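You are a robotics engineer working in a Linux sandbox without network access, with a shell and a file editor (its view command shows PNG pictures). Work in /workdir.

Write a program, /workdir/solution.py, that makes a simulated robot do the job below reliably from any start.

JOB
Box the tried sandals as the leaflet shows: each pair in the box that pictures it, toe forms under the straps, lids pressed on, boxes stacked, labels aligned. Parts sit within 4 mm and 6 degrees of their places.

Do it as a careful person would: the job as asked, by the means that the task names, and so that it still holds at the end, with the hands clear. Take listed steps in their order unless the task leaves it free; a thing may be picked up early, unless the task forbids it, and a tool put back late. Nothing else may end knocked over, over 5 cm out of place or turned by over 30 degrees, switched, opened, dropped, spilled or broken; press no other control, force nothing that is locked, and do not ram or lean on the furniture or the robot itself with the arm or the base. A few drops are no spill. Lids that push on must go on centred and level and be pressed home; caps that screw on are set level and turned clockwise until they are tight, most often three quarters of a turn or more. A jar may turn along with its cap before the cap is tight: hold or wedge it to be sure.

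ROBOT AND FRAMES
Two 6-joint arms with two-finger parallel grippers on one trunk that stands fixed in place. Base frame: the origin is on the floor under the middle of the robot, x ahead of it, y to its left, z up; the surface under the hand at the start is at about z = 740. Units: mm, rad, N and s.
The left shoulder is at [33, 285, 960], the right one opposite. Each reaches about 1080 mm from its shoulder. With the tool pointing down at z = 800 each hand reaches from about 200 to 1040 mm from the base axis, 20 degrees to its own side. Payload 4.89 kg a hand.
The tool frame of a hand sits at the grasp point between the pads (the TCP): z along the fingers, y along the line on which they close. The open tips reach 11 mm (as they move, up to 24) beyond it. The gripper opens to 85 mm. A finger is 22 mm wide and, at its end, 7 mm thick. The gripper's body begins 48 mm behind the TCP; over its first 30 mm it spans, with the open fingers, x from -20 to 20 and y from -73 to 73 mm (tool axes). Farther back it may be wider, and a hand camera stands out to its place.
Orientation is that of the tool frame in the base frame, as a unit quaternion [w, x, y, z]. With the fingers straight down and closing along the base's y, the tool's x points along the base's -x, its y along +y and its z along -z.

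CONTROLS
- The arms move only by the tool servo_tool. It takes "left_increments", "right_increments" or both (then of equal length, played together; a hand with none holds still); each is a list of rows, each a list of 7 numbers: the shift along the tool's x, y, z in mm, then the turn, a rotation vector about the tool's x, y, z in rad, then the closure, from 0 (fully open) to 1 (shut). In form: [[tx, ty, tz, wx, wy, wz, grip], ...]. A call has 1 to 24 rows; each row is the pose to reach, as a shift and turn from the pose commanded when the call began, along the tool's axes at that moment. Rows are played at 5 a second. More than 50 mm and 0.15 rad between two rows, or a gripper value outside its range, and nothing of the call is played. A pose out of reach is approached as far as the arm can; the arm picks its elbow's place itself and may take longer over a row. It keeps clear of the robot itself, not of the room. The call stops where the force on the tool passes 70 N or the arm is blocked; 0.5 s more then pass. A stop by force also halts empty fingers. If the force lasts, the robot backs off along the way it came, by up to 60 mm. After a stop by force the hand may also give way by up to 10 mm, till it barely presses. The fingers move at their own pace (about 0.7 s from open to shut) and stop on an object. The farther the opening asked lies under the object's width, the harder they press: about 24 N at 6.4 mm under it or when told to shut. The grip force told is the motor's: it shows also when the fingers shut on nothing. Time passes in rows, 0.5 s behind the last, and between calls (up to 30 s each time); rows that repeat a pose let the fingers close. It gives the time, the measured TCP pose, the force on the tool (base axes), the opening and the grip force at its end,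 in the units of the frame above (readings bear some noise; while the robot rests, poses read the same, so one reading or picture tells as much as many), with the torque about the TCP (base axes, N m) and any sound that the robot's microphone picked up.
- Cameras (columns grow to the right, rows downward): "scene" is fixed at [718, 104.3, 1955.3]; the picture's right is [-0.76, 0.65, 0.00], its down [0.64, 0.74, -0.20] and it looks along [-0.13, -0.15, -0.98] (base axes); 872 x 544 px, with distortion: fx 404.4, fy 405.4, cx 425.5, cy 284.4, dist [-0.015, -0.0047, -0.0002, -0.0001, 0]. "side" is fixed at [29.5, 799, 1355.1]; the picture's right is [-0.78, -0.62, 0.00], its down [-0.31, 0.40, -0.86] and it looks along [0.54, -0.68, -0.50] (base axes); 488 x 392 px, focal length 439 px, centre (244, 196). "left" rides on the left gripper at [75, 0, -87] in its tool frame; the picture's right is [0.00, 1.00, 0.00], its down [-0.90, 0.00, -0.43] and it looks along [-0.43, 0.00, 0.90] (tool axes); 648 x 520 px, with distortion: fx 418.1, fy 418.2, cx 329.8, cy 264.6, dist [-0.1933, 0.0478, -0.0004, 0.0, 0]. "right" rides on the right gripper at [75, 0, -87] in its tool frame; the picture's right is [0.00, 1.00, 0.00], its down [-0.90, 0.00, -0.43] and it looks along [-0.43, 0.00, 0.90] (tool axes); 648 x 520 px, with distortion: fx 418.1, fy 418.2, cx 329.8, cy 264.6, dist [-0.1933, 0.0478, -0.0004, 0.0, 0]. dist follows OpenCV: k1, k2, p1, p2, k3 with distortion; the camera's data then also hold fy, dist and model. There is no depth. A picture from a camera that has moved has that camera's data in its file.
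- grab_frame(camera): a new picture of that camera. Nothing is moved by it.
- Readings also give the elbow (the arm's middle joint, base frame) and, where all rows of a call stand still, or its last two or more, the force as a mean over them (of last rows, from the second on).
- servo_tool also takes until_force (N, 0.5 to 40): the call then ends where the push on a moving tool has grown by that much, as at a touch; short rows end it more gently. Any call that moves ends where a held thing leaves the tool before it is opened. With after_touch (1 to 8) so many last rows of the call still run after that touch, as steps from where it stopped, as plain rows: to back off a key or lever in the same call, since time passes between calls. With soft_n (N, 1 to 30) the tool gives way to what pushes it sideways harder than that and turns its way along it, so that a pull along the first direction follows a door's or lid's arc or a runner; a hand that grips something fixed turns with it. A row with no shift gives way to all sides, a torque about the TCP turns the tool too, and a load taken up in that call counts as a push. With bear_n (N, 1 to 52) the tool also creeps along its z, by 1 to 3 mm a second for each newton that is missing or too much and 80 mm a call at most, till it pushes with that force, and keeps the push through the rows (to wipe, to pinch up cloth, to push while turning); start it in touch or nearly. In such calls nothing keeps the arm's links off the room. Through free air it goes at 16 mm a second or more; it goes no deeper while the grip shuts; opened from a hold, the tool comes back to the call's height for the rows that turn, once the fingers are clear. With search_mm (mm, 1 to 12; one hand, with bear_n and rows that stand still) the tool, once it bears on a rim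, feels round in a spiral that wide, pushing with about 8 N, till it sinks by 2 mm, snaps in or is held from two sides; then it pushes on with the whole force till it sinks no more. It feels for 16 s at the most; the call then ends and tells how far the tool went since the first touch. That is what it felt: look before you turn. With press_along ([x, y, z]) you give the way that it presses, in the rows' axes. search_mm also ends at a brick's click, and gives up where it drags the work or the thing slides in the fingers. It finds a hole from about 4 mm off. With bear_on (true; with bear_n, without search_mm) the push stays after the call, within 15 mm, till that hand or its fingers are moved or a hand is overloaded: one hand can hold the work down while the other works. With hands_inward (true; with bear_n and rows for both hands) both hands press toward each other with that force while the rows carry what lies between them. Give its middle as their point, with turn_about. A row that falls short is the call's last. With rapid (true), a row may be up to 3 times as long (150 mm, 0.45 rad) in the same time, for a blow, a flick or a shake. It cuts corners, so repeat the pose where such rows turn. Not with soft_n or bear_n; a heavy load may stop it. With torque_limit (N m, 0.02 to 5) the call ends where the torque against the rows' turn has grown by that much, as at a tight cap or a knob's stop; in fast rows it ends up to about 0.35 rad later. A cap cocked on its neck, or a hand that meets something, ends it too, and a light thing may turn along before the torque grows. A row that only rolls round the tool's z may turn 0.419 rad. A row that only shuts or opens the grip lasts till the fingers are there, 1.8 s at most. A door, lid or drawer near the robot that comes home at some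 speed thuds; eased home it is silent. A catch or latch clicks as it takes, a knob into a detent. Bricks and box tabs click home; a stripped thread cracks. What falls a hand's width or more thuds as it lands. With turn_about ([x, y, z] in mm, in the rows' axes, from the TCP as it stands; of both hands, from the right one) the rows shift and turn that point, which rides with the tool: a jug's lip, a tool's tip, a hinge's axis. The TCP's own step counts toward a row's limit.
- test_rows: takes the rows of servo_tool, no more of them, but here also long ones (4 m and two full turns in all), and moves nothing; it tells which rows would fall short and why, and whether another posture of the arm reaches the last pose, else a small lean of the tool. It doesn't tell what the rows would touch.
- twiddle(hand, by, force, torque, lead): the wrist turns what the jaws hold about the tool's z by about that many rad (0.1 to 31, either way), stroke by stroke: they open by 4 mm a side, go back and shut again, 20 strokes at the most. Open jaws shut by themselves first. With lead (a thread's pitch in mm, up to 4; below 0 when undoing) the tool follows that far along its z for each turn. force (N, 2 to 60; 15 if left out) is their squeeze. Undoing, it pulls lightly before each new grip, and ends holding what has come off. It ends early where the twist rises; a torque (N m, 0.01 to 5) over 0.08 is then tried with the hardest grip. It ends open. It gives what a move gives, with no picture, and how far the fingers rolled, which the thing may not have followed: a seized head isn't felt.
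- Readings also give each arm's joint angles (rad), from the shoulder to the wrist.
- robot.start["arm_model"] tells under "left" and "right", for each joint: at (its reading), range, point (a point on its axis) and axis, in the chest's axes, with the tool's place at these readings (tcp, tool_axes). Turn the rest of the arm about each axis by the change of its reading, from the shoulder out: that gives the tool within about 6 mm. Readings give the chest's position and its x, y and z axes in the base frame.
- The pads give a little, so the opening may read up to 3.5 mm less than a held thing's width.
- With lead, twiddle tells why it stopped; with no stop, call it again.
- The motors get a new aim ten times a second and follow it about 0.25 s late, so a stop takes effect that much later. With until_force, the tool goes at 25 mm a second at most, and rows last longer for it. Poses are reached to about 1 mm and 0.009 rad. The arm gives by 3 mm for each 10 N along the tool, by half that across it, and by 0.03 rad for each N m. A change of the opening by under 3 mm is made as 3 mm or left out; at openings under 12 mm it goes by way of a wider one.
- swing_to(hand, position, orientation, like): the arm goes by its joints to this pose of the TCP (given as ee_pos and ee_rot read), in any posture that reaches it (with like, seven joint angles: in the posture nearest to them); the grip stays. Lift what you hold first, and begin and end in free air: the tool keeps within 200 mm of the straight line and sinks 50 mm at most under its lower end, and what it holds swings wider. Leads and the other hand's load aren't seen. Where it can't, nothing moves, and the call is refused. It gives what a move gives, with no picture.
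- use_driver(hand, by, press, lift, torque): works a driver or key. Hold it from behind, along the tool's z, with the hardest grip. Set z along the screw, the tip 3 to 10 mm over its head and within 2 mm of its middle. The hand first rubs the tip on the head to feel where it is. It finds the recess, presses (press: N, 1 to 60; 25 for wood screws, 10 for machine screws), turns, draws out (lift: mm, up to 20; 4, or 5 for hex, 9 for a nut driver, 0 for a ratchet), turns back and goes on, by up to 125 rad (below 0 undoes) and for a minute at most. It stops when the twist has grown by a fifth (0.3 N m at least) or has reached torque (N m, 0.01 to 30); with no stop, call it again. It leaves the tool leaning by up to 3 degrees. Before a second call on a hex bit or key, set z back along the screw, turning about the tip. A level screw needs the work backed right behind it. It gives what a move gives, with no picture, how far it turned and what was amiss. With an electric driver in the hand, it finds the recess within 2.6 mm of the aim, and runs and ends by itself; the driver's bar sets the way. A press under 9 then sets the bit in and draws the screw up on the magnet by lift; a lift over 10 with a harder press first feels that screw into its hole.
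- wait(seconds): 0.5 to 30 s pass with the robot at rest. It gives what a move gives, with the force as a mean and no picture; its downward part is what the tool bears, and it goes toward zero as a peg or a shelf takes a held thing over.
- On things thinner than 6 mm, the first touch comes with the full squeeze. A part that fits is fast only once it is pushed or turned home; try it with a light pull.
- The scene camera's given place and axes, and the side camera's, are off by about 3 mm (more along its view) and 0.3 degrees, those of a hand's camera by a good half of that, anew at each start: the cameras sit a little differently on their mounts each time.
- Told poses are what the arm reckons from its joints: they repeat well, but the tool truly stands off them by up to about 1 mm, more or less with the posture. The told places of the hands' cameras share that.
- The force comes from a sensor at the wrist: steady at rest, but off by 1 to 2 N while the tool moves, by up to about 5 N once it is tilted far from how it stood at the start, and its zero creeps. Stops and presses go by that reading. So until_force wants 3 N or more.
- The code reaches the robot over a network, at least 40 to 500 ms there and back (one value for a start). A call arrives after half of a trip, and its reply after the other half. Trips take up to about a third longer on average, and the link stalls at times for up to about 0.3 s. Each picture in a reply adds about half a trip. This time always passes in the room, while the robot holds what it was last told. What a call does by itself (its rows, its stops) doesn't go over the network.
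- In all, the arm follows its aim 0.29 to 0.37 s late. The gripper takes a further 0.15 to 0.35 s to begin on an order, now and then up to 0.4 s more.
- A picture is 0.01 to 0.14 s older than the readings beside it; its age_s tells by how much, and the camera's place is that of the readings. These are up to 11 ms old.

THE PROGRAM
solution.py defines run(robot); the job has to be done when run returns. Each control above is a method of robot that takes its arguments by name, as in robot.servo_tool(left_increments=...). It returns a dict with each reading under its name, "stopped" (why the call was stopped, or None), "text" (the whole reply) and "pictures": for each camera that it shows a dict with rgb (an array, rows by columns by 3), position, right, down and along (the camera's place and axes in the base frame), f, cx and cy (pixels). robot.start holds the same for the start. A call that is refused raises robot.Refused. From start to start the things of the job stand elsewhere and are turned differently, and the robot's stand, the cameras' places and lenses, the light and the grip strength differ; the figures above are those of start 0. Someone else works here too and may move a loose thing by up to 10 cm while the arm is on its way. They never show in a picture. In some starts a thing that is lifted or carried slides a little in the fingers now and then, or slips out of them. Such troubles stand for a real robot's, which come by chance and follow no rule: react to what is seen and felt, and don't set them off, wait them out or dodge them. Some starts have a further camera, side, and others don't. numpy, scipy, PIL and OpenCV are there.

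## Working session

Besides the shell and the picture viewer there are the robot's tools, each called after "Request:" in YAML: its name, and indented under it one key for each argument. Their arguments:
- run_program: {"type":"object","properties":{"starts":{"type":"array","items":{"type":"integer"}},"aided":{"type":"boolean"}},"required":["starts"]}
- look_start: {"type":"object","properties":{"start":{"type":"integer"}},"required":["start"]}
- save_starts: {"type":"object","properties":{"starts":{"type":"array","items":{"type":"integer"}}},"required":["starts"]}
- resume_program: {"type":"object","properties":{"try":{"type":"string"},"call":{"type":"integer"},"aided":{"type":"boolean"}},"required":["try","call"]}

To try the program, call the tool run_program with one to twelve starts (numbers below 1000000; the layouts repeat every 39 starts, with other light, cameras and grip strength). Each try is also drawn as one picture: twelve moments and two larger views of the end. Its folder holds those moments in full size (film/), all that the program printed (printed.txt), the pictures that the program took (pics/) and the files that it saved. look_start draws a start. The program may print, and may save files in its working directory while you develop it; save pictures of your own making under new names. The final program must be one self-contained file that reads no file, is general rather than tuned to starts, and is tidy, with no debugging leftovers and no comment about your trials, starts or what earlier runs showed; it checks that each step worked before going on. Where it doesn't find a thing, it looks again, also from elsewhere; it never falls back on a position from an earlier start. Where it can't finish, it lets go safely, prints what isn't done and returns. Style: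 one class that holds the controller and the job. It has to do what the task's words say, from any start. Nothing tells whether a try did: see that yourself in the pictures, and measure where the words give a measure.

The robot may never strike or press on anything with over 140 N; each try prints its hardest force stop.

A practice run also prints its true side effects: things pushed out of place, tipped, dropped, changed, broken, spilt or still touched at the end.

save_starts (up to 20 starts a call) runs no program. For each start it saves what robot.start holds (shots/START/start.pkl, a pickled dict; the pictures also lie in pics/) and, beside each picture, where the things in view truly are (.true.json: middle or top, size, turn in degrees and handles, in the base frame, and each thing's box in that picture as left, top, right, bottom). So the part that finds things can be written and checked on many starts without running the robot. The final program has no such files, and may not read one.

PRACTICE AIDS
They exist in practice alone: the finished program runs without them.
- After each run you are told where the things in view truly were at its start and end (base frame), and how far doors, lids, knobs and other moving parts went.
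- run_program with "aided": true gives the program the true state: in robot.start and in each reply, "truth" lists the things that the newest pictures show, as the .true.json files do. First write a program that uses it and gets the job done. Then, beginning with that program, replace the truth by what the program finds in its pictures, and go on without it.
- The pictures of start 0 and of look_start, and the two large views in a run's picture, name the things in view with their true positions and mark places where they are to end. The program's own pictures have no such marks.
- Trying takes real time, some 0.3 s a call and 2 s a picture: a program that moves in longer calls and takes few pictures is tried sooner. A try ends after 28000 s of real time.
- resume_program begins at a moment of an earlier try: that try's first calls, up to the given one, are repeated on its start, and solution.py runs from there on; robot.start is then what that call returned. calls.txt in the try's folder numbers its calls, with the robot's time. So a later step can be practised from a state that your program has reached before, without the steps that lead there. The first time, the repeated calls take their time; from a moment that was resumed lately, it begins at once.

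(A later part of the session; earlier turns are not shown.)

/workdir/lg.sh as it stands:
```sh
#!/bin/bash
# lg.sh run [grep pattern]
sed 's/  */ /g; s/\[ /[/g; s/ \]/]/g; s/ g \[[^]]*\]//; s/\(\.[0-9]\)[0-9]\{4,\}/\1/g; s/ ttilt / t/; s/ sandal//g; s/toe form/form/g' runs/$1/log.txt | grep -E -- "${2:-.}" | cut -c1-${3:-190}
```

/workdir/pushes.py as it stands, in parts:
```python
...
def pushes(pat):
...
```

Request:
run_program:
  starts: [38,17,27,32,11,33]
  aided: true

```text
start 38: the program ran to its end; ended at 1294 s after 484 calls; force stops 0; side effects: none; picture: runs/042_start38/film.png
truly, at the start (base frame, mm): coral slide sandal middle [501.0, -405.0, 774.0], turned -143.0 degrees; toe form middle [765.0, 458.0, 758.0], turned -47.0 degrees; coral slide sandal middle [587.0, 320.0, 775.0], turned 177.0 degrees; toe form middle [759.0, -353.0, 758.0], turned 56.0 degrees; lagoon sandal box middle [590.0, -63.0, 797.0], turned -90.0 degrees; teal cross-strap sandal middle [563.0, 430.0, 774.0], turned -177.0 degrees; toe form middle [905.0, 458.0, 758.0], turned -70.0 degrees; teal cross-strap sandal middle [587.0, -230.0, 774.0], turned 3.0 degrees; toe form middle [927.0, -369.0, 758.0], turned -10.0 degrees; navy box lid middle [862.0, 217.0, 763.0], turned 180.0 degrees; navy box lid middle [862.0, -127.0, 763.0], turned 180.0 degrees; coral sandal box middle [590.0, 153.0, 797.0], turned -90.0 degrees; returns board middle [690.0, 45.0, 744.0], turned -90.0 degrees
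truly, at the end (base frame, mm): coral slide sandal middle [591.0, 195.0, 779.0], turned 0.0 degrees; toe form middle [616.0, 198.0, 774.0], turned 2.0 degrees; coral slide sandal middle [591.0, 109.0, 779.0], turned 179.0 degrees; lagoon sandal box middle [590.0, 152.0, 895.0], turned -90.0 degrees; teal cross-strap sandal middle [591.0, 197.0, 876.0], turned -1.0 degrees; toe form middle [568.0, 106.0, 774.0], turned -177.0 degrees; toe form middle [566.0, 108.0, 872.0], turned 5.0 degrees; navy box lid middle [591.0, 152.0, 833.0], turned -90.0 degrees; navy box lid middle [590.0, 152.0, 931.0], turned -90.0 degrees
The toe form in the coral right sandal is over 4 mm off its place.
calls 484 pictures 146 time 1294 cpu 55

start 17: the program ran to its end; ended at 1283 s after 498 calls; force stops 0; side effects: none; picture: runs/042_start17/film.png
truly, at the start (base frame, mm): coral slide sandal middle [477.0, -350.0, 774.0], turned -37.0 degrees; toe form middle [691.0, 512.0, 758.0], turned 90.0 degrees; coral slide sandal middle [537.0, 370.0, 775.0], turned 177.0 degrees; toe form middle [711.0, -299.0, 758.0], turned -173.0 degrees; lagoon sandal box middle [540.0, -13.0, 797.0], turned -90.0 degrees; teal cross-strap sandal middle [513.0, 480.0, 774.0], turned -177.0 degrees; toe form middle [820.0, 480.0, 758.0], turned -1.0 degrees; teal cross-strap sandal middle [537.0, -180.0, 774.0], turned 3.0 degrees; toe form middle [895.0, -335.0, 758.0], turned 167.0 degrees; navy box lid middle [812.0, 267.0, 763.0], turned 180.0 degrees; navy box lid middle [812.0, -77.0, 763.0], turned 180.0 degrees; coral sandal box middle [540.0, 203.0, 797.0], turned -90.0 degrees; returns board middle [640.0, 95.0, 744.0], turned -90.0 degrees; number one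 cube middle [680.0, -434.0, 754.0], turned -88.0 degrees; number nine cube middle [742.0, -434.0, 754.0], turned -89.0 degrees; number nine cube middle [680.0, -496.0, 754.0], turned -94.0 degrees
truly, at the end (base frame, mm): coral slide sandal middle [539.0, 244.0, 779.0], turned 1.0 degrees; toe form middle [564.0, 250.0, 774.0], turned -180.0 degrees; toe form middle [565.0, 249.0, 872.0], turned 1.0 degrees; lagoon sandal box middle [542.0, 203.0, 895.0], turned -90.0 degrees; teal cross-strap sandal middle [540.0, 247.0, 876.0], turned 0.0 degrees; teal cross-strap sandal middle [542.0, 160.0, 876.0], turned -179.0 degrees; toe form middle [518.0, 159.0, 872.0], turned -177.0 degrees; navy box lid middle [540.0, 202.0, 833.0], turned -90.0 degrees; navy box lid middle [542.0, 203.0, 931.0], turned -90.0 degrees
   EXC in load_offset c294 v92: the teal right sandal is not in the fingers
calls 498 pictures 146 time 1283 cpu 56

start 27: the program ran to its end; ended at 2481 s after 776 calls; force stops 0; side effects: none; picture: runs/042_start27/film.png
truly, at the start (base frame, mm): coral slide sandal middle [513.0, -340.0, 775.0], turned -3.0 degrees; toe form middle [718.0, 457.0, 758.0], turned 65.0 degrees; coral slide sandal middle [537.0, 320.0, 775.0], turned 177.0 degrees; toe form middle [685.0, -382.0, 758.0], turned -13.0 degrees; lagoon sandal box middle [540.0, -63.0, 797.0], turned -90.0 degrees; teal cross-strap sandal middle [513.0, 430.0, 774.0], turned -177.0 degrees; toe form middle [868.0, 453.0, 758.0], turned 143.0 degrees; teal cross-strap sandal middle [537.0, -230.0, 774.0], turned 3.0 degrees; toe form middle [844.0, -401.0, 757.0], turned 78.0 degrees; navy box lid middle [812.0, 217.0, 763.0], turned 180.0 degrees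; navy box lid middle [812.0, -127.0, 763.0], turned 180.0 degrees; coral sandal box middle [540.0, 153.0, 797.0], turned -90.0 degrees; number one cube middle [680.0, -484.0, 754.0], turned -88.0 degrees; returns board middle [640.0, 45.0, 744.0], turned -90.0 degrees; number nine cube middle [742.0, -484.0, 754.0], turned -89.0 degrees; number three cube middle [804.0, -484.0, 754.0], turned -92.0 degrees
truly, at the end (base frame, mm): coral slide sandal middle [540.0, 194.0, 779.0], turned 2.0 degrees; toe form middle [589.0, 161.0, 872.0], turned -8.0 degrees; lagoon sandal box middle [557.0, 120.0, 895.0], turned -99.0 degrees; teal cross-strap sandal middle [565.0, 163.0, 876.0], turned -9.0 degrees; toe form middle [515.0, 106.0, 774.0], turned -2.0 degrees; teal cross-strap sandal middle [552.0, 78.0, 876.0], turned 171.0 degrees; toe form middle [527.0, 81.0, 872.0], turned -10.0 degrees; navy box lid middle [541.0, 151.0, 833.0], turned -89.0 degrees; navy box lid middle [494.0, 99.0, 957.0], turned -126.0 degrees
The toe form in the coral left sandal is over 4 mm off its place.
   EXC in drop_lid c485 v143: stopped in row 3 (left hand): the held thing left the tool; the commanded pose is now the measured one
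   EXC in fit_lid c518 v156: the lid and the box are not seen where they should be
   EXC in fit_lid c548 v162: the lid and the box are not seen where they should be
   EXC in fit_lid c579 v168: the lid and the box are not seen where they should be
   EXC in fit_lid c609 v174: the lid and the box are not seen where they should be
   EXC in fit_lid c639 v180: the lid and the box are not seen where they should be
   EXC in fit_lid c670 v186: the lid and the box are not seen where they should be
   EXC in fit_lid c701 v192: the lid and the box are not seen where they should be
   EXC in fit_lid c732 v198: the lid and the box are not seen where they should be
   EXC in fit_lid c763 v204: the lid and the box are not seen where they should be
   EXC in close c773 v204: the lid could not be put on
Stopped: the lid could not be put on. Not done: the second lid, squaring up the stack.
calls 776 pictures 204 time 2481 cpu 76

start 32: the program ran to its end; ended at 1342 s after 475 calls; force stops 0; side effects: none; picture: runs/042_start32/film.png
truly, at the start (base frame, mm): coral slide sandal middle [363.0, -290.0, 775.0], turned -3.0 degrees; toe form middle [581.0, 524.0, 758.0], turned -122.0 degrees; coral slide sandal middle [387.0, 370.0, 775.0], turned 177.0 degrees; toe form middle [569.0, -359.0, 755.0], turned -155.0 degrees; lagoon sandal box middle [390.0, -13.0, 797.0], turned -90.0 degrees; teal cross-strap sandal middle [383.0, 495.0, 774.0], turned -178.0 degrees; toe form middle [718.0, 475.0, 758.0], turned 46.0 degrees; teal cross-strap sandal middle [387.0, -180.0, 774.0], turned 3.0 degrees; toe form middle [755.0, -353.0, 757.0], turned -72.0 degrees; navy box lid middle [662.0, 267.0, 763.0], turned 180.0 degrees; navy box lid middle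 [662.0, -77.0, 763.0], turned 180.0 degrees; coral sandal box middle [390.0, 203.0, 797.0], turned -90.0 degrees; returns board middle [490.0, 95.0, 744.0], turned -90.0 degrees; number one cube middle [530.0, -434.0, 754.0], turned -88.0 degrees; number nine cube middle [592.0, -434.0, 754.0], turned -89.0 degrees; number three cube middle [654.0, -434.0, 754.0], turned -92.0 degrees
truly, at the end (base frame, mm): coral slide sandal middle [392.0, 245.0, 779.0], turned 1.0 degrees; toe form middle [416.0, 249.0, 774.0], turned 2.0 degrees; coral slide sandal middle [390.0, 158.0, 779.0], turned 179.0 degrees; toe form middle [415.0, 250.0, 872.0], turned 2.0 degrees; lagoon sandal box middle [391.0, 203.0, 895.0], turned -90.0 degrees; teal cross-strap sandal middle [391.0, 245.0, 876.0], turned 0.0 degrees; toe form middle [368.0, 159.0, 774.0], turned -2.0 degrees; toe form middle [368.0, 159.0, 872.0], turned -179.0 degrees; navy box lid middle [391.0, 203.0, 833.0], turned -90.0 degrees; navy box lid middle [391.0, 203.0, 931.0], turned -90.0 degrees; number two cube middle [530.0, -558.0, 754.0], turned -85.0 degrees; number nine cube middle [530.0, -620.0, 754.0], turned -90.0 degrees; number nine cube middle [530.0, -496.0, 754.0], turned -94.0 degrees; number one cube middle [530.0, -434.0, 754.0], turned -88.0 degrees; number one cube middle [592.0, -558.0, 754.0], turned -95.0 degrees; number seven cube middle [592.0, -620.0, 754.0], turned -93.0 degrees
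   EXC in pick c73 v30: the coral right sandal has moved
   EXC in set_down c110 v43: stopped in row 11 (left hand): the held thing left the tool; the commanded pose is now the measured one
calls 475 pictures 143 time 1342 cpu 55

start 11: the program ran to its end; ended at 1275 s after 478 calls; force stops 0; side effects: none; picture: runs/042_start11/film.png
truly, at the start (base frame, mm): coral slide sandal middle [363.0, -440.0, 775.0], turned -3.0 degrees; toe form middle [550.0, 340.0, 758.0], turned -29.0 degrees; coral slide sandal middle [387.0, 220.0, 775.0], turned 177.0 degrees; toe form middle [562.0, -491.0, 758.0], turned -98.0 degrees; lagoon sandal box middle [390.0, -163.0, 797.0], turned -90.0 degrees; teal cross-strap sandal middle [325.0, 357.0, 774.0], turned 13.0 degrees; toe form middle [685.0, 389.0, 757.0], turned 141.0 degrees; teal cross-strap sandal middle [387.0, -330.0, 774.0], turned 3.0 degrees; toe form middle [662.0, -488.0, 758.0], turned 78.0 degrees; navy box lid middle [662.0, 117.0, 763.0], turned 180.0 degrees; navy box lid middle [662.0, -227.0, 763.0], turned 180.0 degrees; number three cube middle [654.0, -584.0, 754.0], turned -92.0 degrees; number nine cube middle [592.0, -584.0, 754.0], turned -89.0 degrees; number one cube middle [530.0, -584.0, 754.0], turned -88.0 degrees; number five cube middle [654.0, -646.0, 754.0], turned -85.0 degrees; coral sandal box middle [390.0, 53.0, 797.0], turned -90.0 degrees
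truly, at the end (base frame, mm): coral slide sandal middle [390.0, 95.0, 779.0], turned 1.0 degrees; toe form middle [416.0, 99.0, 774.0], turned 2.0 degrees; coral slide sandal middle [391.0, 10.0, 779.0], turned 180.0 degrees; toe form middle [416.0, 100.0, 872.0], turned 1.0 degrees; lagoon sandal box middle [391.0, 53.0, 895.0], turned -90.0 degrees; teal cross-strap sandal middle [391.0, 97.0, 876.0], turned 0.0 degrees; toe form middle [365.0, 7.0, 774.0], turned -1.0 degrees; toe form middle [365.0, 10.0, 872.0], turned -179.0 degrees; navy box lid middle [391.0, 52.0, 833.0], turned -90.0 degrees; navy box lid middle [391.0, 53.0, 931.0], turned -90.0 degrees; number one cube middle [530.0, -584.0, 754.0], turned -88.0 degrees; number nine cube middle [530.0, -646.0, 754.0], turned -94.0 degrees; number two cube middle [530.0, -708.0, 754.0], turned -85.0 degrees; number nine cube middle [592.0, -584.0, 754.0], turned -89.0 degrees; number two cube middle [592.0, -646.0, 754.0], turned -98.0 degrees; number nine cube middle [530.0, -770.0, 754.0], turned -90.0 degrees
calls 478 pictures 143 time 1274 cpu 55

start 33: the program ran to its end; ended at 2586 s after 705 calls; force stops 0; side effects: none; picture: runs/042_start33/film.png
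truly, at the start (base frame, mm): coral slide sandal middle [360.0, -457.0, 774.0], turned -151.0 degrees; toe form middle [581.0, 417.0, 758.0], turned -69.0 degrees; coral slide sandal middle [437.0, 270.0, 775.0], turned 177.0 degrees; toe form middle [549.0, -450.0, 757.0], turned -48.0 degrees; lagoon sandal box middle [440.0, -113.0, 797.0], turned -90.0 degrees; teal cross-strap sandal middle [413.0, 380.0, 774.0], turned -177.0 degrees; toe form middle [797.0, 402.0, 758.0], turned 178.0 degrees; teal cross-strap sandal middle [437.0, -280.0, 774.0], turned 3.0 degrees; toe form middle [785.0, -455.0, 756.0], turned 82.0 degrees; navy box lid middle [712.0, 167.0, 763.0], turned 180.0 degrees; navy box lid middle [712.0, -177.0, 763.0], turned 180.0 degrees; coral sandal box middle [440.0, 103.0, 797.0], turned -90.0 degrees; returns board middle [540.0, -5.0, 744.0], turned -90.0 degrees; number one cube middle [580.0, -534.0, 754.0], turned -88.0 degrees; number nine cube middle [642.0, -534.0, 754.0], turned -89.0 degrees; number three cube middle [704.0, -534.0, 754.0], turned -92.0 degrees
truly, at the end (base frame, mm): coral slide sandal middle [440.0, 146.0, 779.0], turned 1.0 degrees; toe form middle [465.0, 151.0, 774.0], turned -180.0 degrees; coral slide sandal middle [439.0, 60.0, 779.0], turned 179.0 degrees; toe form middle [549.0, -451.0, 757.0], turned -49.0 degrees; lagoon sandal box middle [440.0, -113.0, 797.0], turned -90.0 degrees; teal cross-strap sandal middle [413.0, 380.0, 774.0], turned -177.0 degrees; toe form middle [416.0, 61.0, 774.0], turned -2.0 degrees; teal cross-strap sandal middle [437.0, -280.0, 774.0], turned 3.0 degrees; toe form middle [785.0, -455.0, 756.0], turned 82.0 degrees; navy box lid middle [703.0, 180.0,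 763.0], turned 178.0 degrees; navy box lid middle [712.0, -177.0, 763.0], turned -180.0 degrees; number one cube middle [580.0, -534.0, 754.0], turned -88.0 degrees; number nine cube middle [580.0, -596.0, 754.0], turned -94.0 degrees; number two cube middle [580.0, -658.0, 754.0], turned -85.0 degrees; number nine cube middle [580.0, -720.0, 754.0], turned -90.0 degrees
   EXC in fit_lid c225 v71: the lid and the box are not seen where they should be
   EXC in fit_lid c267 v78: the lid and the box are not seen where they should be
   EXC in fit_lid c309 v85: the lid and the box are not seen where they should be
   EXC in fit_lid c351 v92: the lid and the box are not seen where they should be
   EXC in fit_lid c393 v99: the lid and the box are not seen where they should be
   EXC in fit_lid c435 v106: the lid and the box are not seen where they should be
   EXC in fit_lid c477 v113: the lid and the box are not seen where they should be
   EXC in fit_lid c519 v120: the lid and the box are not seen where they should be
   EXC in fit_lid c561 v127: the lid and the box are not seen where they should be
   EXC in fit_lid c603 v134: the lid and the box are not seen where they should be
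   EXC in fit_lid c645 v141: the lid and the box are not seen where they should be
   EXC in fit_lid c687 v148: the lid and the box are not seen where they should be
   EXC in close c703 v148: the lid could not be put on
Stopped: the lid could not be put on. Not done: the first lid, stacking the boxes, boxing the teal pair, the teal pair's toe forms, the second lid, squaring up the stack.
calls 705 pictures 148 time 2586 cpu 40
```

```bash
cd /workdir && python -c "
from pushes import *
pushes('runs/042*')"
```

```text
Traceback (most recent call last):
  File "<string>", line 3, in <module>
    pushes('runs/042*')
    ~~~~~~^^^^^^^^^^^^^
  File "/workdir/pushes.py", line 12, in pushes
    f=arr(l)[0]; d=float(l.split('], ')[1].split(',')[0]); line+=f' |{l.split("(")[1][0]} >{f[0]+d:.1f}'
                   ~~~~~^^^^^^^^^^^^^^^^^^^^^^^^^^^^^^^^^
ValueError: could not convert string to float: '[-61.4   1.7'
```

```bash
cd /workdir && ./lg.sh 042_start33 . 200 | sed -n '/> close/,$p' | sed -n '1,40p' | cut -c1-170; echo ======; ./lg.sh 042_start27 . 330 | tac | sed '/> close/q' | tac | sed -n '8,75p' | cut -c1-175
```

```text
 > close c201 t484 (box)
 > find c201 t484 (lid, None, [440.1 103.7 749. -0.1 -0. 0.])
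 fit lid [66] -> [711.7 167.7 747.8 89.9 -0. -0.2] q 0.99 ERR [-0.3 0.7 -1.2] -0.1 t0
 fit lid [66] -> [711.7 167.6 749. 90. 0. 0.] q 0.91 ERR [-0.3 0.6 -0.] -0.0 t0
 fit lid [66] -> [711.7 167.6 749. 90. 0. 0.] q 0.91 ERR [-0.3 0.6 -0.] -0.0 t0
 < find (left, [711.7 167.6 749. -90. -0. -0.], v66)
 > find c204 t495 (box, [440.1 103.7 749. -0.1 -0. 0.], [440.1 103.7 749. -0.1 -0. 0.], left, 130)
 fit box [67] -> [439.9 103.6 748.9 -0. 0. 0.1] q 0.96 ERR [-0.1 0.6 -0.1] -0.0 t0
 fit box [67] -> [439.9 103.6 749. -0. 0. 0.] q 0.97 ERR [-0.1 0.6 0.] -0.0 t0
 fit box [67] -> [439.9 103.6 749. -0. 0. 0.] q 0.97 ERR [-0.1 0.6 0.] -0.0 t0
 < find (left, [439.9 103.6 749. -0. 0. 0.], v67)
 > fit_lid c206 t499 (box, [array([711.7, 167.6, 750. , 90. , 0. , 0.]), array([711.7, 167.6, 794. , 90. , 0. , 0.]), array([711.7, 83.8, 865. , 90. , 0. , 0.]), array([4
 > take_lid c206 t499 ([711.7 167.6 749. 90. 0. 0.])
 fit lid [68] -> [711.6 167. 749. 89.9 0. 0.] q 0.95 ERR [-0.4 -0. -0.] -0.1 t0
 fit lid [69] -> [711.4 168.2 749. 90. 0. 0.] q 1.00 ERR [-0.6 1.2 -0.] 0.0 t0
 bear [712.5 167.4 749. 90.2 0. 0.1] ('l', [711.9, 332.2, 775.9], [0.9, 19.0, -0.5]) ('r', [713.1, 2.7, 776.1], [-1.1, -19.1, 2.4])
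 bear [711.7 168. 793.6 90.2 0. 0.] ('l', [711.3, 332.8, 820.6], [0.8, 17.0, -1.3]) ('r', [712.2, 3.3, 820.6], [-1.2, -17.6, 0.6])
 bear [710.9 83.7 864.6 89.8 -0.2 -0.1] ('l', [711.3, 248.3, 892.3], [1.1, 17.7, -0.9]) ('r', [710.4, -81.1, 890.9], [-2.0, -18.1, 0.5])
 bear [610.2 90.5 864.6 89.8 -0.2 0.1] ('l', [610.8, 255.0, 892.1], [1.2, 17.3, -0.4]) ('r', [609.6, -74.2, 891.0], [-1.0, -18.0, 0.9])
 bear [509.9 97.3 865. 89.7 -0.3 -0.] ('l', [510.7, 261.7, 892.7], [0.7, 17.5, -1.2]) ('r', [509.1, -67.3, 891.2], [-1.0, -18.3, 1.1])
 bear [410.2 103.3 864.6 90.2 -0.1 0.] ('l', [409.6, 267.9, 891.8], [0.6, 18.1, -0.9]) ('r', [410.8, -61.4, 891.4], [-0.7, -19.2, 1.1])
 bear [411.2 103. 865.2 105.3 -0.1 0.1] ('l', [367.8, 261.7, 892.4], [-3.6, 17.6, -1.3]) ('r', [454.6, -55.7, 891.9], [2.2, -18.2, 0.9])
 bear [412. 103.3 864.5 120. 0.5 0.2] ('l', [329.7, 246.1, 890.0], [-7.6, 16.3, -1.0]) ('r', [494.2, -39.0, 892.9], [7.0, -16.6, 0.4])
 bear [412.7 104.4 865.1 135. 0.4 -0.] ('l', [296.2, 220.9, 890.8], [-11.2, 13.6, -1.2]) ('r', [528.9, -11.9, 893.3], [10.8, -14.0, 0.5])
 bear [413.5 105.1 865.6 149.9 0.4 0.3] ('l', [271.1, 187.7, 891.5], [-16.1, 11.2, -1.3]) ('r', [555.7, 22.9, 893.7], [16.0, -10.9, 0.6])
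 bear [412.1 105.7 866.5 164.6 0.3 0.1] ('l', [253.5, 149.4, 892.7], [-18.2, 6.1, -1.4]) ('r', [570.5, 62.2, 894.2], [17.5, -5.2, 0.1])
 bear [410.4 106. 865.7 180. 0.3 -0.2] ('l', [246.0, 105.9, 891.8], [-18.7, 1.3, -1.3]) ('r', [574.6, 105.9, 893.5], [18.2, -0.5, 0.0])
 bear [439.2 103. 856.9 -179.9 -0.2 0.1] ('l', [275.1, 102.8, 884.5], [-18.6, 1.1, -0.8]) ('r', [603.6, 103.3, 883.2], [17.8, -0.2, 0.2])
 fit lid [70, 71] -> [439.1 103.9 856.6 -179.8 -0.4 -1.1] q 0.34 ERR [0.2 -0.4 -0.4] 0.2 t0
 fit box [70, 71] -> [439.5 102.7 749.2 0.1 0. 0.] q 0.01 ERR [-0.5 -0.3 0.2] 0.1 t0
 EXC in fit_lid c225 v71: the lid and the box are not seen where they should be
 > recover c225 t579 ()
 > return_lid c225 t579 ()
 bear [439.8 103.5 856.5 179.9 -0.1 0.1] ('l', [275.6, 103.8, 883.9], [-18.9, 0.3, -0.9]) ('r', [604.1, 103.3, 883.1], [18.3, -0.3, 0.0])
 bear [410.8 103.9 865.3 179.9 -0.1 0.1] ('l', [246.5, 104.3, 892.5], [-18.0, 0.9, -1.5]) ('r', [575.1, 103.5, 892.0], [18.4, 0.0, -0.1])
 bear [409.8 101.9 864.5 165.3 0.3 -0.2] ('l', [250.7, 143.4, 890.7], [-18.1, 5.4, -1.5]) ('r', [568.6, 60.2, 892.2], [17.8, -4.9, -0.1])
 bear [409.1 100.9 864.4 150.2 0.2 -0.2] ('l', [266.3, 182.7, 890.9], [-14.9, 9.4, -1.2]) ('r', [551.6, 19.1, 891.9], [14.6, -9.5, 0.4])
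 bear [408.1 100.7 864.5 135.3 -0.2 -0.] ('l', [291.3, 216.2, 892.2], [-11.8, 13.2, -0.8]) ('r', [525.0, -15.0, 890.8], [11.5, -13.3, 0.5])
 bear [407.7 100.5 864.5 120.2 -0.5 0.1] ('l', [324.9, 242.7, 892.8], [-8.9, 16.5, -1.0]) ('r', [490.7, -42.0, 890.2], [7.5, -16.8, 0.7])
 bear [407. 102. 865.2 105.3 -0.1 0.] ('l', [363.6, 260.9, 892.5], [-3.8, 18.2, -1.6]) ('r', [450.4, -57.0, 891.9], [3.1, -18.8, 0.2])
======
 fit box [119] -> [540.9 150.3 847. 0.8 -0.1 -0.] q 0.95 ERR [0.8 0.3 -0.] -0.2 t0
 fit box [119] -> [540.8 150.3 847. 0.8 -0. 0.] q 0.95 ERR [0.8 0.3 -0.] -0.2 t0
 fit box [119] -> [540.8 150.3 847. 0.8 -0. 0.] q 0.95 ERR [0.8 0.3 -0.] -0.2 t0
 < find (left, [540.8 150.3 847. 0.8 -0. 0.], v119)
 > fit_lid c389 t1071 (box, [array([812.6, -128.2, 750. , 90.1, 0. , 0.]), array([812.6, -128.2, 794. , 90.1, 0. , 0.]), array([812.6, -64.1, 963. , 90.1, 0. , 0.]), array([51
 > take_lid c389 t1071 ([812.6 -128.2 749. 90.1 0. 0.])
 !short 390 right [812.8 -301.2 836.] [811.8 -299.5 837.9] [0.3 -0.7 0.7]
 fit lid [120] -> [813.7 -128. 749. 90.3 0. 0.] q 0.98 ERR [1.7 -1. -0.] 0.3 t0
 fit lid [121] -> [812.3 -127.5 749. 90.1 0. -0.] q 0.92 ERR [0.3 -0.5 0.] 0.1 t0
 bear [814.7 -127.9 749.2 89.9 -0. -0.1] ('l', [814.9, 36.3, 776.2], [-0.4, 16.7, 1.2]) ('r', [814.3, -292.2, 776.1], [0.9, -19.2, 0.6])
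 bear [812.4 -128.6 792.7 89.9 0.2 -0.1] ('l', [812.5, 35.8, 819.2], [-0.7, 17.7, -0.1]) ('r', [812.2, -292.9, 820.1], [0.7, -19.6, -0.7])
 bear [811.9 -96.5 878.6 90.3 0.2 -0.1] ('l', [811.1, 67.9, 905.0], [0.3, 16.8, -0.2]) ('r', [812.6, -260.7, 906.2], [0.7, -19.5, -0.3])
 bear [812.7 -64.2 962.6 90.3 0.1 0.2] ('l', [812.0, 100.0, 989.3], [0.1, 15.9, -0.1]) ('r', [813.7, -228.4, 989.9], [0.1, -18.7, -0.8])
 bear [712.6 7.7 963.5 90.2 0.1 0.2] ('l', [712.2, 172.0, 990.1], [0.5, 17.2, 0.5]) ('r', [713.3, -156.5, 990.8], [-0.2, -18.9, 0.1])
 bear [611.6 79.3 962.9 90.1 0.3 0.1] ('l', [611.4, 243.9, 989.1], [0.0, 16.7, 0.1]) ('r', [611.9, -85.0, 990.7], [0.0, -19.6, -0.2])
 bear [511.1 150.6 963. 89.9 0.2 0.1] ('l', [511.3, 315.0, 989.4], [-0.2, 16.9, 0.1]) ('r', [510.9, -13.6, 990.5], [1.4, -19.0, -0.7])
 bear [512.4 150.4 963.4 104.9 0.4 -0.1] ('l', [469.9, 309.3, 989.1], [-4.5, 15.6, 0.5]) ('r', [554.6, -8.1, 991.6], [4.9, -18.5, -0.7])
 bear [513.8 151.1 962.7 120.1 0.4 -0.2] ('l', [431.1, 293.4, 988.6], [-9.4, 15.1, 1.1]) ('r', [596.2, 9.1, 990.8], [9.7, -17.2, -1.4])
 bear [514.8 151.9 963.6 135.1 0.6 -0.2] ('l', [398.0, 267.9, 988.8], [-13.0, 11.7, 0.4]) ('r', [631.0, 36.1, 992.4], [12.6, -13.6, -0.5])
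 bear [513.4 152.1 962.9 150.4 0.4 -0.3] ('l', [370.3, 233.3, 988.8], [-14.3, 6.6, 0.7]) ('r', [656.0, 70.8, 990.9], [14.8, -9.8, -0.6])
 bear [512.8 153.3 963.8 165.5 0.3 -0.1] ('l', [353.6, 194.3, 990.0], [-16.4, 2.2, 0.7]) ('r', [671.8, 112.2, 991.5], [16.9, -5.2, -1.3])
 bear [510.8 151.7 962.8 -179.3 -0.1 0.] ('l', [346.5, 149.8, 989.9], [-18.1, -2.1, 0.8]) ('r', [675.2, 153.7, 989.6], [18.8, -1.2, -1.0])
 bear [540.3 150.6 955.4 -179.2 -0.2 0.1] ('l', [376.0, 148.4, 982.9], [-17.9, -2.0, 1.4]) ('r', [704.7, 152.8, 981.9], [17.2, -0.3, -1.3])
 fit lid [122, 123] -> [541.5 149.2 956.3 -179.6 0.6 -0.4] q 0.47 ERR [1.4 0.1 1.3] -0.6 t0
 fit box [122, 123] -> [542. 150.7 846.9 0.7 -0. -0.] q 0.21 ERR [2. 0.7 -0.1] -0.3 t0
 bear [541.2 151.4 955.1 -178.9 -0.3 -0.1] ('l', [377.1, 148.1, 983.0], [-18.9, -2.0, 0.6]) ('r', [705.6, 154.6, 981.2], [19.0, -1.1, -1.1])
 fit lid [124, 125] -> [542.3 150.3 956.8 -179. 0.5 -0.3] q 0.46 ERR [1.2 0.3 0.8] 0.0 t0
 fit box [124, 125] -> [539.6 150.7 847.1 -0.7 -0. -0.] q 0.19 ERR [-0.4 0.7 0.1] -1.7 t0
 bear [538.5 151.5 955.3 179.7 -0.2 0.1] ('l', [374.2, 152.4, 982.9], [-16.5, -1.7, 0.6]) ('r', [702.9, 150.6, 981.7], [18.0, -1.3, -1.6])
 fit lid [126, 127] -> [539.6 150. 956.6 179.2 0.5 -0.1] q 0.41 ERR [1.5 -0. 0.6] 0.2 t0
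 fit box [126, 127] -> [541.5 150.7 847.1 0.3 -0. -0.] q 0.23 ERR [1.5 0.7 0.1] -0.7 t0
 bear [540.2 152.7 955.5 -179.5 -0.1 -0.1] ('l', [375.9, 151.3, 982.8], [-18.2, -2.4, 0.2]) ('r', [704.5, 154.1, 982.2], [18.3, -0.9, -1.6])
 fit lid [128, 129] -> [541.5 151.5 956. 179.9 0.7 -0.8] q 0.44 ERR [1.3 0.3 0.] -0.1 t0
 fit box [128, 129] -> [542.4 150.8 847. 0.8 -0. -0.] q 0.20 ERR [2.4 0.8 -0.] -0.2 t0
 bear [541.1 152. 956. -178.7 -0.3 -0.] ('l', [377.1, 148.3, 983.9], [-18.4, -2.2, 0.8]) ('r', [705.5, 155.7, 982.0], [19.4, -0.5, 0.2])
 fit lid [130, 131] -> [542.4 150.9 956.5 -179. 0.4 -0.7] q 0.42 ERR [1.2 0.7 1.5] 0.0 t0
 fit box [130, 131] -> [539.5 150.7 847. -0.7 -0. -0.] q 0.19 ERR [-0.5 0.7 0.] -1.7 t0
 bear [538.3 151.7 955.6 179.7 -0.1 0.] ('l', [374.0, 152.6, 982.9], [-17.6, -1.9, 0.7]) ('r', [702.6, 150.9, 982.3], [18.2, -1.3, -1.0])
 bear [539.3 149.8 927.4 -179.9 0.2 2.] ('l', [374.8, 150.4, 953.7], [-19.7, 0.5, 30.0]) ('r', [703.5, 151.0, 955.0], [23.1, 4.7, 24.4])
 > drop_lid c423 t1182 ()
 !short 424 right [714.1 151. 955.] [712.1 153.5 947.5] [0.4 -1.6 -0.3]
 < drop_lid [539.3 149.8 927.4 -179.9 0.2 2.]
 > lid_on c425 t1186 (left, box)
 fit lid [132] -> [548.3 144.5 918.6 -178.9 -0. 0.1] q 0.40 ERR [13.3 1.5 -23.4] 0.1 t10
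 fit lid [132] -> [537.3 144.8 940.5 -179.4 4.6 -9.] q 0.90 ERR [1.2 -0.3 -1.7] -0.4 t10
 fit lid [132] -> [537.2 144.8 940.4 -179.4 4.7 -9.] q 0.90 ERR [1.1 -0.4 -1.8] -0.4 t10
 fit lid [132] -> [537.5 144.8 940.4 -179.3 4.4 -8.9] q 0.86 ERR [1.5 -0.3 -1.8] -0.3 t10
 fit lid [132] -> [537.4 144.8 940.4 -179.3 4.5 -8.9] q 0.87 ERR [1.3 -0.3 -1.8] -0.3 t10
 fit lid [132] -> [537.2 144.8 940.4 -179.3 4.6 -9.1] q 0.90 ERR [1.2 -0.4 -1.8] -0.3 t10
 < lid_on [537.2 144.8 940.4 -179.4 4.7 -9.]
 > take_lid c429 t1198 ([537.2 144.8 940.4 -179.4 4.7 -9.])
 fit lid [133] -> [537.7 146.4 940.7 -179.2 4.7 -9.] q 0.46 ERR [1.6 1.2 -1.5] -0.2 t10
 fit lid [134] -> [535. 144.1 940.1 -179.8 4.6 -9.1] q 0.32 ERR [-1.1 -1.1 -2.1] -0.8 t10
 bear [538. 143.5 940.5 -179.7 4.8 -9.1] ('l', [372.0, 138.3, 953.4], [-18.3, -1.3, 0.8]) ('r', [699.6, 140.2, 980.8], [17.6, -0.4, 0.8])
 > return_lid c435 t1214 ()
 bear [538.4 146.4 953.9 -179.2 -0. -0.2] ('l', [374.1, 143.9, 981.0], [-17.8, -1.9, -0.2]) ('r', [702.8, 148.7, 980.8], [17.9, -0.8, 0.0])
 bear [511. 150.2 962.7 -179.2 0.3 0.1] ('l', [346.7, 147.9, 988.9], [-17.3, -1.6, 0.5]) ('r', [675.1, 152.5, 990.4], [18.1, -0.7, -0.1])
 bear [511.1 148.7 963.1 165.9 0.5 0.3] ('l', [351.6, 188.8, 988.8], [-17.6, 2.8, 0.5]) ('r', [670.2, 108.9, 991.4], [18.2, -5.3, -0.1])
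 bear [510.5 148.1 962.8 150.7 0.2 0.2] ('l', [367.2, 228.7, 989.2], [-15.5, 6.9, 0.7]) ('r', [653.7, 67.7, 990.4], [15.8, -8.7, 0.0])
 bear [509.9 147.7 963.2 135.8 0.2 0.2] ('l', [392.1, 262.4, 989.7], [-13.4, 11.7, 0.6]) ('r', [627.8, 33.2, 990.7], [12.8, -13.4, -0.7])
 bear [508.8 147.9 963. 120.7 0.1 0.3] ('l', [425.0, 289.3, 989.7], [-9.2, 13.8, 0.3]) ('r', [592.7, 6.8, 990.2], [9.5, -16.6, -0.9])
 bear [508.4 149.1 963.6 105.3 0.1 0.1] ('l', [465.1, 307.6, 990.4], [-5.1, 16.2, 0.2]) ('r', [551.7, -9.4, 990.7], [5.5, -17.8, 0.1])
 bear [509.6 150.5 963. 90. -0.3 -0.1] ('l', [509.5, 314.6, 990.7], [-0.7, 17.0, 0.1]) ('r', [509.6, -13.9, 989.2], [0.6, -18.3, -0.3])
 bear [610.4 78.7 962.8 90. -0.4 -0.1] ('l', [610.4, 242.7, 990.9], [-0.4, 17.3, 0.1]) ('r', [610.4, -85.7, 988.7], [-0.3, -18.9, 0.2])
 bear [711.4 6.7 963.8 89.9 -0.6 -0.1] ('l', [711.7, 170.8, 992.4], [-0.7, 16.4, -0.3]) ('r', [711.0, -158.0, 989.1], [0.3, -18.6, 0.7])
 bear [812.6 -64. 963.2 89.9 -0.4 0.1] ('l', [813.0, 100.2, 991.2], [-0.9, 17.8, -0.3]) ('r', [812.2, -228.5, 989.1], [-0.3, -18.7, 0.8])
 bear [812.1 -96.5 878.3 89.8 -0.1 0.1] ('l', [812.6, 67.7, 905.5], [-0.8, 17.2, 0.2]) ('r', [811.7, -260.7, 905.0], [0.7, -19.4, 1.3])
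 bear [813.7 -128.6 794.5 90. -0. 0.] ('l', [813.7, 35.6, 821.5], [-1.6, 17.0, 0.0]) ('r', [813.7, -292.8, 821.4], [1.1, -18.6, 1.0])
```

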